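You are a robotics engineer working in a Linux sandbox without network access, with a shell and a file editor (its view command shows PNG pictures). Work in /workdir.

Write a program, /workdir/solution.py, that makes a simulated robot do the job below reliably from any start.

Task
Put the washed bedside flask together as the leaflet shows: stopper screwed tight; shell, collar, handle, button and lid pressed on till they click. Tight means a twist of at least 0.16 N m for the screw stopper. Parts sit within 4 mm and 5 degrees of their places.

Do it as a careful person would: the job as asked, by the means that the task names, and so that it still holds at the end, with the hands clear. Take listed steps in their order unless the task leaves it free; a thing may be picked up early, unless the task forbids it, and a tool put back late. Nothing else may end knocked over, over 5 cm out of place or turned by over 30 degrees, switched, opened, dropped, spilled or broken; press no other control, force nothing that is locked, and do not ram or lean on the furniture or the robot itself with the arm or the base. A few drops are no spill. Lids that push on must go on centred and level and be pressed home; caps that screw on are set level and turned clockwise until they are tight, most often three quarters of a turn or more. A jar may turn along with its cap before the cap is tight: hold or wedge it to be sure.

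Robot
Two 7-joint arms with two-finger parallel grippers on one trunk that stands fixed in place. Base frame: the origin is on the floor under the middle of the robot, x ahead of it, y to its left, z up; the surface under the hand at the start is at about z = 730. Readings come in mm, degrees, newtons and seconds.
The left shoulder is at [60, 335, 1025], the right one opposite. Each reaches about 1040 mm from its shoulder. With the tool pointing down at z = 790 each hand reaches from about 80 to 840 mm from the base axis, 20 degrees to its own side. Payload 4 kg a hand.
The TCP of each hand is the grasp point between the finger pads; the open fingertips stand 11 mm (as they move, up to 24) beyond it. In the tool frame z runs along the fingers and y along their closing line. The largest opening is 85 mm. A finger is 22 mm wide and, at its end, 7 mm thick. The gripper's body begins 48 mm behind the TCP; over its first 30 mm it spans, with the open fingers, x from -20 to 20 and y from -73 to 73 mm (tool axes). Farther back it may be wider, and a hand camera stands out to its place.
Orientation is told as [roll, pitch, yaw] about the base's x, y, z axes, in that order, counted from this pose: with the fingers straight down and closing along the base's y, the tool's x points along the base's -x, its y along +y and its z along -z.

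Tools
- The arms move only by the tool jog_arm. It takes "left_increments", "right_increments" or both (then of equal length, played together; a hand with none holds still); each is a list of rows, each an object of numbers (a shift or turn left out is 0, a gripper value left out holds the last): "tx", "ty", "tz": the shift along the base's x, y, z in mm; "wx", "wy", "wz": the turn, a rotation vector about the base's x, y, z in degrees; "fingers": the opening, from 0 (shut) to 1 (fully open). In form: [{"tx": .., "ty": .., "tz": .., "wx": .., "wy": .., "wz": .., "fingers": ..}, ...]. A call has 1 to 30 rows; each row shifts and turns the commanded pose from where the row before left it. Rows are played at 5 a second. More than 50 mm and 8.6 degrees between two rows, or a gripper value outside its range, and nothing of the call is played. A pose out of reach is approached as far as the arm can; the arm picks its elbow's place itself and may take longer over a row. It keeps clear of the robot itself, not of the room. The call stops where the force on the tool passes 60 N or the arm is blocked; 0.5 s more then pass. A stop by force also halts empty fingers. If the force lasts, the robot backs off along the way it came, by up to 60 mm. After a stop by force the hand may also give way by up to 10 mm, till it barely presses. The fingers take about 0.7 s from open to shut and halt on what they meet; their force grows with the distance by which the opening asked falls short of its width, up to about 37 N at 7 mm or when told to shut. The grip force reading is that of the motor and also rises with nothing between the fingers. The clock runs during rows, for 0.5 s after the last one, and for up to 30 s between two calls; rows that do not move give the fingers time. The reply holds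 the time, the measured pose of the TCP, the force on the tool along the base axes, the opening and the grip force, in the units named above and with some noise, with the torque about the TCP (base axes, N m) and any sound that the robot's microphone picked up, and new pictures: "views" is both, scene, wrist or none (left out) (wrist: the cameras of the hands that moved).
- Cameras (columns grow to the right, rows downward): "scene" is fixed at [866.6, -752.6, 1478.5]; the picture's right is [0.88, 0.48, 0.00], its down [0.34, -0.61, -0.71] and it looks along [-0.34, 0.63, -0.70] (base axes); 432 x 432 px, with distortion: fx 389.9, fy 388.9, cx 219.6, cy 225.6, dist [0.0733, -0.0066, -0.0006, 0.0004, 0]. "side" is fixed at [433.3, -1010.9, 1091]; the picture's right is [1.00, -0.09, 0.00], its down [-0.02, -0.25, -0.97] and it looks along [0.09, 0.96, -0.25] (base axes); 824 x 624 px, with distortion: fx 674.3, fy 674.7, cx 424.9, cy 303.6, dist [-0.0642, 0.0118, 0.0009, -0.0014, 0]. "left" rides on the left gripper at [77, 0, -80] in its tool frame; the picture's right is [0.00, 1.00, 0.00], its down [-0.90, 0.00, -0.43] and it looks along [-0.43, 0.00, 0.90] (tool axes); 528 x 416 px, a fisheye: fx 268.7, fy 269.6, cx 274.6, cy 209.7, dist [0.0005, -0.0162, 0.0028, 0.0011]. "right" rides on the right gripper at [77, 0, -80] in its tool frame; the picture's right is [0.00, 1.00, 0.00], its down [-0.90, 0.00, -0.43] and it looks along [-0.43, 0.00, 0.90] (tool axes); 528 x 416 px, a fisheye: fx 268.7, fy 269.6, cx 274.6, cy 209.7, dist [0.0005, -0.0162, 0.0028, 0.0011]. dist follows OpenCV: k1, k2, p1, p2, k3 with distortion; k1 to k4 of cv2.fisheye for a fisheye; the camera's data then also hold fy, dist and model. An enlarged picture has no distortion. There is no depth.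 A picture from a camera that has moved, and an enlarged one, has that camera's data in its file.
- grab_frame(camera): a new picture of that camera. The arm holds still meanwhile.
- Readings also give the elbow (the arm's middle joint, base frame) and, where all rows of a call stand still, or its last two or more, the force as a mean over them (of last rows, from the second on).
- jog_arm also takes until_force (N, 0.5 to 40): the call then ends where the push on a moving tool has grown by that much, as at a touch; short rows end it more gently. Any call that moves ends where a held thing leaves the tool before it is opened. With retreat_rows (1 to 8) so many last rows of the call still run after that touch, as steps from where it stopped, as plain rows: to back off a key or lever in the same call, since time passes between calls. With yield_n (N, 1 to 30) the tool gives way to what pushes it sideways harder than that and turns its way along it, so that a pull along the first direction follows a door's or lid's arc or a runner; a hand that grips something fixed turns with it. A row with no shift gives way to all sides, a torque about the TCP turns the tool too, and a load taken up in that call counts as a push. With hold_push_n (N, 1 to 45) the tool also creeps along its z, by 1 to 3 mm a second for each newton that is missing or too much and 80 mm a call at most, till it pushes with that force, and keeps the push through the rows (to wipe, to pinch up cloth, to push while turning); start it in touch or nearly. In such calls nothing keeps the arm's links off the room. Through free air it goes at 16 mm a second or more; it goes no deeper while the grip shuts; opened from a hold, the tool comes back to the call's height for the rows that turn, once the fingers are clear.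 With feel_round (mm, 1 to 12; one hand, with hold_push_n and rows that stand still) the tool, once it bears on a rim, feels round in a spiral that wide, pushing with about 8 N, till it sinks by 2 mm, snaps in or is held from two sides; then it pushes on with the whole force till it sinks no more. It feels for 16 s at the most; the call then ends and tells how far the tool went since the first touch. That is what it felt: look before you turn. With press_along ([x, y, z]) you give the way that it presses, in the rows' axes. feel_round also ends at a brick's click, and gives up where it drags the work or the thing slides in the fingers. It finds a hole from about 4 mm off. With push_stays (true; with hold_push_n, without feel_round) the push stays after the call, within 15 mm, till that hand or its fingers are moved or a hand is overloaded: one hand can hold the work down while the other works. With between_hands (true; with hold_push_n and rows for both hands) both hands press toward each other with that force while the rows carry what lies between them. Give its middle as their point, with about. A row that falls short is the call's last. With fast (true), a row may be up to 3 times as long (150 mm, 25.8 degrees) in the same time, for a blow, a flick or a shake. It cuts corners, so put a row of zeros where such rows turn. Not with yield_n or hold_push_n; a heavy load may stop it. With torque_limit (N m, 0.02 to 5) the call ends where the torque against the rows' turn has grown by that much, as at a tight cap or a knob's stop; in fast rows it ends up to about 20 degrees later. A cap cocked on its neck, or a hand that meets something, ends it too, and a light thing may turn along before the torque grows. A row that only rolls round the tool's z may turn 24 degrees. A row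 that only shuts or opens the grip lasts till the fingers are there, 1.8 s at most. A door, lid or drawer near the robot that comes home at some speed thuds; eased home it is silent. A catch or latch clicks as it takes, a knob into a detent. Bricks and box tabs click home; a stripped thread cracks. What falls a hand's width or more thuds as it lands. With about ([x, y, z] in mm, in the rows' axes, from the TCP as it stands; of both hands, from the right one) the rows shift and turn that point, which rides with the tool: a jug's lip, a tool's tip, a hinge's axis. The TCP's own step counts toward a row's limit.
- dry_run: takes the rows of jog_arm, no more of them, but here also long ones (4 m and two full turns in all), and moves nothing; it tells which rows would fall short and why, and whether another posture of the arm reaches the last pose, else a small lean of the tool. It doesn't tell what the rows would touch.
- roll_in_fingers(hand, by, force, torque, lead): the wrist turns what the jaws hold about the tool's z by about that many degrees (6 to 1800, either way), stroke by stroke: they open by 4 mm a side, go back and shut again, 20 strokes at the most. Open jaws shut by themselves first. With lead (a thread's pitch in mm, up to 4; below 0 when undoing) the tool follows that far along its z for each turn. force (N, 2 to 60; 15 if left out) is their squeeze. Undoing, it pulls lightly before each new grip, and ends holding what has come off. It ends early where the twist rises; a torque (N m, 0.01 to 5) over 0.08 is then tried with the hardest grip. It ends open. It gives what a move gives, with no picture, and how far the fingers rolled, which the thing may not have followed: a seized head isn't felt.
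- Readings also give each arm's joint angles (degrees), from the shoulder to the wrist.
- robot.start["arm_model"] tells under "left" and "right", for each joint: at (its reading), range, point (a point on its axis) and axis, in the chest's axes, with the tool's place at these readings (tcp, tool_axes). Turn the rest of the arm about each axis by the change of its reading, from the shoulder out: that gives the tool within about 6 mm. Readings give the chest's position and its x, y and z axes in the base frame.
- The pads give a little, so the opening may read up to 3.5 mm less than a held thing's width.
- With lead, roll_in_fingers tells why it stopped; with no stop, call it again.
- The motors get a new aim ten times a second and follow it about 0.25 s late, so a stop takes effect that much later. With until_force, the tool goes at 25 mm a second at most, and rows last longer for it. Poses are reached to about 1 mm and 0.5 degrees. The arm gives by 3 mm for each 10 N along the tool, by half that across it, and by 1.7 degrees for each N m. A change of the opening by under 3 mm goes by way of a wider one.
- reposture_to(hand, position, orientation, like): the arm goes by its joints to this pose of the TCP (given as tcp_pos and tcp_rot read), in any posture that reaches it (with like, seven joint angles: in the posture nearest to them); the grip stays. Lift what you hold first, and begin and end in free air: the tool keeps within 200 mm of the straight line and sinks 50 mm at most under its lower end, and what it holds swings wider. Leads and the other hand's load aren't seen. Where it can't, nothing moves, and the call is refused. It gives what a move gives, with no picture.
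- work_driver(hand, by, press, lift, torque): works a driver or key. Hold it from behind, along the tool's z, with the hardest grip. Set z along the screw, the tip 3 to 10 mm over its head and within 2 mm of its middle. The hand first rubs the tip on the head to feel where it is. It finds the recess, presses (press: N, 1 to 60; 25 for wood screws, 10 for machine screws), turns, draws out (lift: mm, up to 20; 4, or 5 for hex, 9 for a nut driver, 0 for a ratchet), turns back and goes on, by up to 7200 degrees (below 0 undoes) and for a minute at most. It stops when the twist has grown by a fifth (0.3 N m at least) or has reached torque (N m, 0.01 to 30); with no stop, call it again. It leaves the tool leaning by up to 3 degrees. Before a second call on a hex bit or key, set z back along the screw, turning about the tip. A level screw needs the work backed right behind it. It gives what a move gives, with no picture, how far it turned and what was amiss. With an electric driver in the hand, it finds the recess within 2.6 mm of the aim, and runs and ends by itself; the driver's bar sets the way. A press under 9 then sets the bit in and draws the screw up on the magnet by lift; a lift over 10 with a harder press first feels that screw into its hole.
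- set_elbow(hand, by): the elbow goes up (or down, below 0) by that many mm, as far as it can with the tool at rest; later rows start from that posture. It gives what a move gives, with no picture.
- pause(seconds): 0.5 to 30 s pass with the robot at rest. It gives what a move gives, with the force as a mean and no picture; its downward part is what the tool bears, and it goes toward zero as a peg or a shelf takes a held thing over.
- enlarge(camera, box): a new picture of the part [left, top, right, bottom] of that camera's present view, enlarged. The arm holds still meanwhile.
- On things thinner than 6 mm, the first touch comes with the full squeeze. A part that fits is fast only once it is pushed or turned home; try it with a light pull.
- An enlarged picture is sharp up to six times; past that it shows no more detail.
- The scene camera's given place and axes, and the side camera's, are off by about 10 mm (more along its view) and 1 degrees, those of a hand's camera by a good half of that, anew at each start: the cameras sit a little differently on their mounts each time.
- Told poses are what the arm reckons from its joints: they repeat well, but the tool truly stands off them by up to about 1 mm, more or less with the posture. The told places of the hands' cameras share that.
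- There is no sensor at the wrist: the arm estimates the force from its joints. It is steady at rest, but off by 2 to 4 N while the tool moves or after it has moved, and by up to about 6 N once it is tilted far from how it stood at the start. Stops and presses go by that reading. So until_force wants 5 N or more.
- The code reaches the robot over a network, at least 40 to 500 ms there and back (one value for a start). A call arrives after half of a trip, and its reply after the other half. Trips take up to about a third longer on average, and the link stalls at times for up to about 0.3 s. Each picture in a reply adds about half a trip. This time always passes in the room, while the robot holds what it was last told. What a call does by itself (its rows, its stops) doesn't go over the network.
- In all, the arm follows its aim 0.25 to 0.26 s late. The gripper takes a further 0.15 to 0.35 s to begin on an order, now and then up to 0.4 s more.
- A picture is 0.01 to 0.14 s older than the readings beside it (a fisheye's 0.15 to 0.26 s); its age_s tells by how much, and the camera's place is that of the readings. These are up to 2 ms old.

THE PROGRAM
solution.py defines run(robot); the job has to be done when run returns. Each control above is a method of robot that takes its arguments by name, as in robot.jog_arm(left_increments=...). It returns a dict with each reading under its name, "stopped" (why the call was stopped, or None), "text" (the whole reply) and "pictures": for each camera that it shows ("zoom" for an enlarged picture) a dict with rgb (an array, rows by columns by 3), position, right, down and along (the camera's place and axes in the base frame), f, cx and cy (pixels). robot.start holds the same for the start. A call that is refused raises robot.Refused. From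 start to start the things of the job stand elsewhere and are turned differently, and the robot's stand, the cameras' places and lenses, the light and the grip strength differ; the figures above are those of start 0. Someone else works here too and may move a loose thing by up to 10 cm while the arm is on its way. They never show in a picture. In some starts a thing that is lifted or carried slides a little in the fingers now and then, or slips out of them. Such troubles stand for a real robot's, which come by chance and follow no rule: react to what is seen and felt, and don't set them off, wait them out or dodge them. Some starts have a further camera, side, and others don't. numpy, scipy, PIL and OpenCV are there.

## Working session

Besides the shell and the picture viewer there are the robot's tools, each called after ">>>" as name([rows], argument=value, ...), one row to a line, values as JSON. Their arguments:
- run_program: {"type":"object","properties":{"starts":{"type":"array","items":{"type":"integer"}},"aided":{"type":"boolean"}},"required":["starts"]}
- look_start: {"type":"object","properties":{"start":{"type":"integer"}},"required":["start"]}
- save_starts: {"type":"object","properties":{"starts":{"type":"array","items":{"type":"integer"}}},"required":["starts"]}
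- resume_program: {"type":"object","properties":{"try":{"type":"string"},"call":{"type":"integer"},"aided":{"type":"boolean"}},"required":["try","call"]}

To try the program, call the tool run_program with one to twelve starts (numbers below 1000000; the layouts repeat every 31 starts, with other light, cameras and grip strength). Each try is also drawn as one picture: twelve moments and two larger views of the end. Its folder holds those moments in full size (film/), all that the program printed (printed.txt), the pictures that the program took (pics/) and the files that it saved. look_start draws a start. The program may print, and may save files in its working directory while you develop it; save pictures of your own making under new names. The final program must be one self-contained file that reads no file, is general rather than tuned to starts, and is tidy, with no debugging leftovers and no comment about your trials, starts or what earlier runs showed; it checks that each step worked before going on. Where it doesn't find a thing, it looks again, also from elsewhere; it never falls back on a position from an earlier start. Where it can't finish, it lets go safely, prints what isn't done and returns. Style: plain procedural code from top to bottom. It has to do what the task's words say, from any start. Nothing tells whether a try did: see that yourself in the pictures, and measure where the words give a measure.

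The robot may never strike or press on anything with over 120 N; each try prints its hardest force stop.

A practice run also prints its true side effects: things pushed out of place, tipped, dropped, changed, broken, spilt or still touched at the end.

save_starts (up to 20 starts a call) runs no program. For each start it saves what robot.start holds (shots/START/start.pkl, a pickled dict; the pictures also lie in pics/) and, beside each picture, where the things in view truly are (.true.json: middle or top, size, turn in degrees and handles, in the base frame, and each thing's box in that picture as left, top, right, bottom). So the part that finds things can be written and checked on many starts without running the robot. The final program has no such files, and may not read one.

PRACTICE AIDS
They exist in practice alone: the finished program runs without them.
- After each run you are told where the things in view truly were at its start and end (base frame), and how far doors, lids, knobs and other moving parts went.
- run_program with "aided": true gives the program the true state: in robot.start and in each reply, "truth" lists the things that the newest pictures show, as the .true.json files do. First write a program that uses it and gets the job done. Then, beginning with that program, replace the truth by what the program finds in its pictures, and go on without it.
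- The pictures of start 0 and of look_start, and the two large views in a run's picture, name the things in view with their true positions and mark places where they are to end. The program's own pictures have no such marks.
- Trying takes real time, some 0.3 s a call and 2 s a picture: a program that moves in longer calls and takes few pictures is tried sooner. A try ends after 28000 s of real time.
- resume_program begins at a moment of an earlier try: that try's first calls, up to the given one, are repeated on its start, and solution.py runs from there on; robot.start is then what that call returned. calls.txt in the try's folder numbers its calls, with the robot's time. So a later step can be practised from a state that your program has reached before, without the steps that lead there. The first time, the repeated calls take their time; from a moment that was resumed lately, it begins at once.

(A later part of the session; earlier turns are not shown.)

```bash
cd /workdir && ls && wc -l src/*.py && ls runs | tail -20
```

```text
__pycache__
dev
mk.sh
pics
runs
shots
solution.py
src
src_023
src_027
src_029
src_030
src_031
start0
v
   32 src/a_head.py
  100 src/b_shapes.py
  161 src/c_geom.py
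  193 src/d_vision.py
   89 src/e_motion.py
  196 src/f_survey.py
  397 src/g_plan.py
  243 src/h_travel.py
  410 src/i_job.py
 1821 total
030_start29
030_start30
030_start4
030_start8
031_start0
031_start1
031_start24
031_start3
031_start30
031_start4
031_start7
031_start8
032_start11
032_start15
032_start19
032_start25
032_start26
032_start29
032_start5
032_start9
```

```bash
cd /workdir && cat src/i_job.py
```

```text
def shift_flask(name, pose):
    """Takes over a new measure of one fitted part for all of them."""
    change = pose @ inverse(state["places"][name])
    for each in state["built"]:
        state["places"][each] = change @ state["places"][each]


def find_flask(hand, name):
    """Measures where this fitted part, and with it the flask, now stands."""
    pose = sight(hand, name, state["places"][name], 20, 30)
    if pose is None:
        state["lost"].append("flask")
        raise RuntimeError("the flask is not where it stood")
    shift_flask(name, pose)


def search_flask():
    """Looks for the flask around the place where it stood."""
    name = [each for each in state["built"] if each in ("foot", "shell", "collar")][-1]
    place = state["places"][name]
    views = look_around(middle_of(name, place), 220, wide_view)
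    poses = [slide_search(views, name, frame(corner) @ place, level_grid(36, 3), 3)[0] for corner in level_grid(108, 72)]
    fits = [close_fit(views, name, [pose], 4, 180, []) for pose in poses]
    pose, share = max(fits, key=lambda fit: fit[1] * colour_match(views, name, fit[0]))
    if share < 0.3:
        raise RuntimeError("the flask is nowhere to be seen standing")
    shift_flask(name, pose)
    map_room()


# ---------------------------------------------------------------- handling the parts

def clear_rise(name, place, tool, width):
    """How far the tool has to rise from its grip for the fingertips to pass over the part."""
    return top_of(name, place) - apply(tool, finger_links(width)[0])[:, 2].min()


def grasp(hand, width, squeeze):
    set_fingers(hand, width - squeeze)
    return abs(reading(hand, "opening") - width) < 5


def fit_in_fingers(views, name, pose, others):
    """Fits a held part that is free to slide and swing; gives its pose in the tool's frame and the share."""
    tool = views[0]["tool"]
    pose, share = refine(views, name, pose, [*np.eye(3, 6), [0, 0, 0, *tool[:3, 1]]], tool[:3, 3], others)
    return inverse(tool) @ pose, share


def take(hand, name, grip, width):
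    """Looks at the part from close by, grips it and measures how it sits in the fingers."""
    planned = state["places"][name]
    rise = clear_rise(name, planned, planned @ grip, width)
    travel(hand, lifted(planned @ grip, rise + 25), min(85, width + 16))
    place = sight(hand, name, planned, 14, 180)
    if place is None:
        state["lost"].append(name)
        raise RuntimeError("it is not where it was")
    state["places"][name] = place
    if np.linalg.norm(turn_of(place @ inverse(planned))) > 12:
        raise RuntimeError("it is turned differently")
    go_to(hand, lifted(place @ grip, rise + 8))
    if not (advance(hand, place @ grip, 5, 10) and grasp(hand, width, GRIPS[name][2])):
        move(hand, lifted(place @ grip, rise + 25), 10, opening=width + 16)
        state["lost"].append(name)
        raise RuntimeError("the fingers did not get it")
    tool = tool_pose(hand)
    centred = frame(tool[:3, 1] * ((tool - place @ grip)[:3, 3] @ tool[:3, 1])) @ place
    views, others = [close_view(hand, name, centred, 10)], screens(hand, name, centred)
    gripped, share = close_fit(views, name, [centred], 4, 6, others)
    state["held"][hand] = (name, inverse(tool) @ (gripped if share > 0.33 else centred))
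    state["as gripped"] = fit_in_fingers(views, name, held_pose(hand), others)[0]
    state["width"] = reading(hand, "opening")


def held_pose(hand):
    return tool_pose(hand) @ state["held"][hand][1]


def holding_at(hand, pose):
    """The tool's pose that puts the held part at this pose."""
    return pose @ inverse(state["held"][hand][1])


def check_grip(hand):
    """Measures anew how the part sits in the fingers; tells whether that is still much as it was gripped."""
    name, in_hand = state["held"][hand]
    tool, pose, first = tool_pose(hand), held_pose(hand), state["as gripped"]
    views, others = [close_view(hand, name, pose, 10)], screens(hand, name, pose)

    def slide(other):
        return np.linalg.norm((other - first) @ [0, 0, HEIGHTS[name], 1])

    shifts = level_grid(14, 1)[:, [0, 2, 1]] @ tool[:3, :3].T
    found = [slide_search(views, name, tool @ frame(turn=(0, swing, 0)) @ first, shifts, 1.2, others)
             for swing in range(-21, 22, 3)]
    guesses = [tool @ first] + [each for each, _ in sorted(found, key=lambda each: -each[1])[:3]]
    now, share = max((fit_in_fingers(views, name, guess, others) for guess in guesses),
                     key=lambda fit: fit[1] - min(slide(fit[0]), 3) / 30)
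    swing = np.linalg.norm(turn_of(now @ inverse(first)))
    if slide(now) < 2 and swing < 2.5:
        pose = refine(views, name, pose, np.pad(pose[:3, :2].T, [(0, 0), (0, 3)]), others=others)[0]
    elif share > 0.4:
        pose = tool @ now @ inverse(first) @ in_hand
    state["held"][hand] = (name, inverse(tool) @ pose)
    return share > 0.3 and swing < 3 and slide(now) < (3.5 if share > 0.55 else 2)


def let_go(hand, place, back=0):
    """Opens the fingers on a part that rests at this place, and takes them clear of it."""
    name = state["held"].pop(hand)[0]
    state["places"][name] = place
    set_fingers(hand, state["width"] + 12)
    if back:
        move(hand, backed(tool_pose(hand), back), 10)
    move(hand, lifted(tool_pose(hand), max(0, clear_rise(name, place, tool_pose(hand), state["width"])) + 25), 15, rest=2)


def set_down(hand, goal):
    """Puts the held part down on the table."""
    name = state["held"][hand][0]
    travel(hand, lifted(holding_at(hand, goal), 30))
    check_grip(hand)
    go_to(hand, lifted(holding_at(hand, goal), 16))
    advance(hand, lifted(holding_at(hand, goal), -5), 1.5, 6)
    let_go(hand, goal, 20 * (tool_pose(hand)[2, 2] > -0.7))
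    if upright(goal):
        state["shifted"].add(name)
    else:
        state["lost"].append(name)


def viewpoint(hand, name, goal):
    """A pose beside the goal from which the camera sees the flask past the held part."""
    target = SEATS[name][1]
    top = apply(state["places"][target], [0, 0, HEIGHTS[target]])
    for share, yaw, rise in itertools.product((1, 0.75, 0.5), (0, 30, -30, 60, -60), (20, 50, 90, 140)):
        pose = lifted(holding_at(hand, goal @ frame(turn=(0, 0, yaw))), entry_height(name) + rise)
        ahead, eye = unit(pose[:3, 0] * [1, 1, 0]), apply(pose, [77, 0, -80])
        rays = apply(pose, load_points(hand, 0)) - eye
        shadow = np.max((eye + rays * (top[2] - eye[2]) / rays[:, 2:] - top) @ ahead)
        back = 75 if name == "handle" else np.clip(shadow + 1.1 * SOLIDS[target][-1][1], 25, 140)
        pose = frame(-share * back * ahead) @ pose
        if strain(hand, pose, 1) < np.inf and room_for(hand, pose, float(reading(hand, "opening"))) > 10:
            return pose
    raise RuntimeError("there is no room to look at the flask")


def press_home(hand, name):
    """Steps the hand down till its part clicks or the push is too hard; gives the steps taken."""
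    idle, steps = reading(hand, "contact_force")[2], 0
    while "snap" not in state["sounds"] and steps < 30 and reading(hand, "contact_force")[2] - idle < CLICK_FORCES[name]:
        nudge(hand, -1)
        steps += 1
    return steps


def insert(hand, name, yaw):
    """Lines the held part up with the flask and lets it down; tells whether it came home."""
    target = SEATS[name][1]
    travel(hand, viewpoint(hand, name, seat_pose(name, state["places"][target], yaw)))
    if not check_grip(hand):
        raise RuntimeError("it has slid in the fingers")
    find_flask(hand, target)
    outlook, seat = tool_pose(hand), holding_at(hand, seat_pose(name, state["places"][target], yaw))
    above = lifted(seat, max(outlook[2, 3] - seat[2, 3], entry_height(name) + 10))
    move(hand, above, 20)
    go_to(hand, lifted(seat, entry_height(name)))
    if advance(hand, lifted(seat, 3), 1.5, 6) and "snap" not in state["sounds"]:
        advance(hand, lifted(seat, 1 if name in CLICK_FORCES else -1), 1, 6)
    home = tool_pose(hand)[2, 3] - seat[2, 3] < (4.5 if name in CLICK_FORCES else 2.5)
    if home and name in CLICK_FORCES and name not in STEADIED:
        steps = press_home(hand, name)
        home = "snap" in state["sounds"]
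        if steps > 1:
            nudge(hand, min(steps - 1, 2))
    if not home:
        move(hand, above, 10)
        move(hand, outlook, 20)
    return home


def fit(name):
    """Takes the part to the flask, or to a handier spot on the table."""
    if name not in state["places"]:
        search(name)
    place = state["places"][name]
    if on_flask(place) and (name in STEADIED or name not in CLICK_FORCES):
        return state["built"].append(name)
    cost, hand, grip, width, goal = plan_step(name)
    if name == "foot" and upright(place) and spot_costs(name, place[None, :3, 3])[0][0] < cost + 0.7:
        return state["built"].append(name)
    if cost == np.inf:
        state["lost"].append(name)
        raise RuntimeError("neither hand can get at it")
    work_with(hand)
    take(hand, name, grip, width)
    if not on_flask(goal):
        return set_down(hand, goal)
    yaw = heading(goal[:, 0])
    if not any(insert(hand, name, yaw) for _ in range(2)):
        state["lost"].append(name)
        raise RuntimeError("it does not go home")
    let_go(hand, seat_pose(name, state["places"][SEATS[name][1]], yaw))
    if "snap" in state["sounds"]:
        state["fast"].add(name)
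    elif sight(hand, name, state["places"][name], 4, 6) is None:
        state["lost"].append(name)
        raise RuntimeError("it does not show in its place")
    state["built"].append(name)


# ---------------------------------------------------------------- fastening with two hands

@contextlib.contextmanager
def steadied(name, held):
    """Meanwhile one hand is over the named part, and the other holds the flask by its shell or collar."""
    cost, hand, holder, grip = plan_fastening(name, held)
    if cost == np.inf:
        raise RuntimeError("neither hand can hold the flask")
    screw = name == "stopper"
    work_with(hand)
    travel(hand, lifted(top_pose(hand, name, state["places"][name], 100 * screw), 30 + 12 * screw),
           PRESS_OPENING + 16 * screw)
    travel(holder, backed(state["places"][held] @ grip, SIDE_RUN), 85)
    find_flask(hand, name)
    hold = state["places"][held] @ grip
    try:
        go_to(holder, backed(hold, 45))
        if not (advance(holder, hold, 4, 8) and grasp(holder, SIDE_GRIPS[held][0], 85)):
            raise RuntimeError(f"the fingers did not get the {held}")
        find_flask(hand, name)
        yield hand, holder
    finally:
        set_fingers(holder, 85)
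        move(holder, backed(hold, SIDE_RUN), 15)
    park(holder)
    find_flask(hand, "collar")


def press_on(hand, name, holder):
    """Presses with the fingertips while the holder bears most of the load, so that the foot takes little."""
    def forces():
        return np.array([reading(hand, "contact_force")[2], -reading(holder, "contact_force")[2]])

    advance(hand, lifted(top_pose(hand, name, state["places"][name]), 2), 4, 7)
    idle, raised = forces(), dict.fromkeys(SIDES, 0)
    for _ in range(40):
        push, load = forces() - idle
        if "snap" in state["sounds"] or push > CLICK_FORCES[name]:
            break
        mover, step = (holder, 1) if load < HOLDER_LOAD - 2 else (holder, -1) if load > HOLDER_LOAD + 2 else (hand, -1)
        nudge(mover, step)
        raised[mover] += step
    for mover in hand, holder:
        nudge(mover, -raised[mover])
    move(hand, lifted(tool_pose(hand), 30), 15, opening=PRESS_OPENING + 10)
    return "snap" in state["sounds"]


def twist_between(hand, holder, count=3):
    """The twist that the two hands put on each other, as a mean of some readings."""
    twists = []
    for _ in range(count):
        call("pause", seconds=0.5)
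        twists.append((reading(hand, "ft_torque")[2] - reading(holder, "ft_torque")[2]) / 2)
    return np.mean(twists)


def turn_stopper(hand, angle, pace, **options):
    """Turns the gripped stopper clockwise along its thread; tells whether the twist stopped that."""
    stopper, spin = state["places"]["stopper"], lean_and_spin(hand, tool_pose(hand))[1]
    start, depth = aimed_pose(hand), stopper[2, 3] - TABLE - SEATS["stopper"][0]
    stopped = play(hand, [lifted(start, -min(THREAD_PITCH * turn / 360, depth)) @ frame(turn=(0, 0, turn))
                          for turn in range(pace, angle + 1, pace)], **options)
    stopper[2, 3] -= min(THREAD_PITCH * (spin - lean_and_spin(hand, tool_pose(hand))[1]) / 360, depth)
    return bool(stopped)


def tighten(hand, holder):
    """Turns the stopper on in small steps; tells whether letting go of it takes enough twist off the hands."""
    width, idle = GRIPS["stopper"][0], twist_between(hand, holder)
    grasp(hand, width, width)
    for _ in range(12):
        turn_stopper(hand, 3, 3)
        if all(twist_between(hand, holder, count) - idle > 1.4 * TWIST for count in (1, 3)):
            break
    loaded = twist_between(hand, holder)
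    set_fingers(hand, width + 12)
    return loaded - twist_between(hand, holder) > TWIST


def screw_in(hand, holder):
    """Turns the stopper stroke by stroke, and tells whether it came tight."""
    width, tight = GRIPS["stopper"][0], False
    for _ in range(10):
        go_to(hand, top_pose(hand, "stopper", state["places"]["stopper"], 100), 10)
        raise_elbow(hand)
        resists = grasp(hand, width, width) and turn_stopper(hand, 200, 8, torque_limit=TWIST)
        set_fingers(hand, width + 12)
        tight = resists and tighten(hand, holder)
        if tight:
            break
    move(hand, lifted(tool_pose(hand), 45), 15)
    return tight


def fasten(name):
    """Presses or screws a loosely fitted part home while the other hand holds the flask."""
    with steadied(name, STEADIED[name]) as (hand, holder):
        if screw_in(hand, holder) if name == "stopper" else press_on(hand, name, holder):
            state["fast"].add(name)
    if name not in state["fast"]:
        raise RuntimeError("it does not come fast")


def press_again(name):
    """Grips a fitted part itself and presses it home; tells whether it clicked."""
    clicks, place = state["clicks"], state["places"][name]
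    if name in ("shell", "collar"):
        with steadied([each for each in state["built"] if each != "handle"][-1], name) as (_, holder):
            for _ in range(3):
                nudge(holder, -(state["clicks"] == clicks))
    else:
        cost, hand, grip, width, _ = plan_move(name, standing_grips(name, True), [(0, place, 30)])
        if cost < np.inf:
            work_with(hand)
            take(hand, name, grip, width)
            press_home(hand, name)
            let_go(hand, place)
    return state["clicks"] > clicks


def refasten():
    """A joint has popped open: presses the parts that had clicked, one by one, till all joints are shut."""
    for name in CLICK_FORCES:
        if state["popped"] > 0 and name in state["fast"] and (name != "button" or "lid" not in state["built"]):
            state["popped"] -= press_again(name)
    state["unmended"] += state["popped"]
    state["popped"] = 0


# ---------------------------------------------------------------- the job

def empty_hands():
    """After a setback: puts down what a hand still holds."""
    for hand, (name, _) in list(state["held"].items()):
        stand = state["places"][name]
        if reading(hand, "opening") < state["width"] - 2.2:
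            state["places"][name] = held_pose(hand)
            del state["held"][hand]
            state["lost"].append(name)
        else:
            set_down(hand, frame(free_spots(name, 1)[0][1], turn_of(stand)) if on_flask(stand) else stand)


def find_lost():
    while state["lost"]:
        if state["lost"][-1] == "flask":
            search_flask()
        else:
            search(state["lost"][-1])
        state["lost"].pop()


def open_steps():
    """The steps still to be taken, in the leaflet's order."""
    steps = []
    for name in PARTS:
        if name not in state["built"]:
            steps.append((fit, name))
        if name in STEADIED and name not in state["fast"]:
            steps.append((fasten, name))
    return steps


def assemble():
    troubles, setbacks = (RuntimeError, ValueError, state["robot"].Refused), dict.fromkeys(PARTS, 0)
    while (open_steps() or state["popped"] or state["lost"]) and max(setbacks.values()) < ATTEMPTS:
        step, name = (open_steps() or [(None, "lid")])[0]
        try:
            empty_hands()
            find_lost()
            if "known" not in state:
                survey()
            elif state["popped"]:
                refasten()
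            else:
                step(name)
        except troubles as trouble:
            print(f"{name}: {trouble}")
            setbacks[name] += 1
    with contextlib.suppress(*troubles):
        empty_hands()
    for hand in SIDES:
        with contextlib.suppress(*troubles):
            park(hand)


def run(robot):
    state.update({"robot": robot, "readings": robot.start, "aim": {}, "sounds": [], "clicks": 0, "popped": 0,
                  "mount": {hand: np.eye(4) for hand in SIDES}, "white": {}, "room": np.full((1, 1, 1), 1000.0),
                  "places": {}, "held": {}, "built": [], "fast": set(), "shifted": set(), "lost": [], "unmended": 0,
                  "shunned": {hand: [] for hand in SIDES}})
    assemble()
    undone = [f"{step.__name__} the {name}" for step, name in open_steps()] + [f"find the {name}" for name in state["lost"]]
    undone += ["shut a joint that has popped open"] * (state["popped"] + state["unmended"] > 0)
    print("Not done: " + ", ".join(undone) if undone else "The flask is put together.")
```

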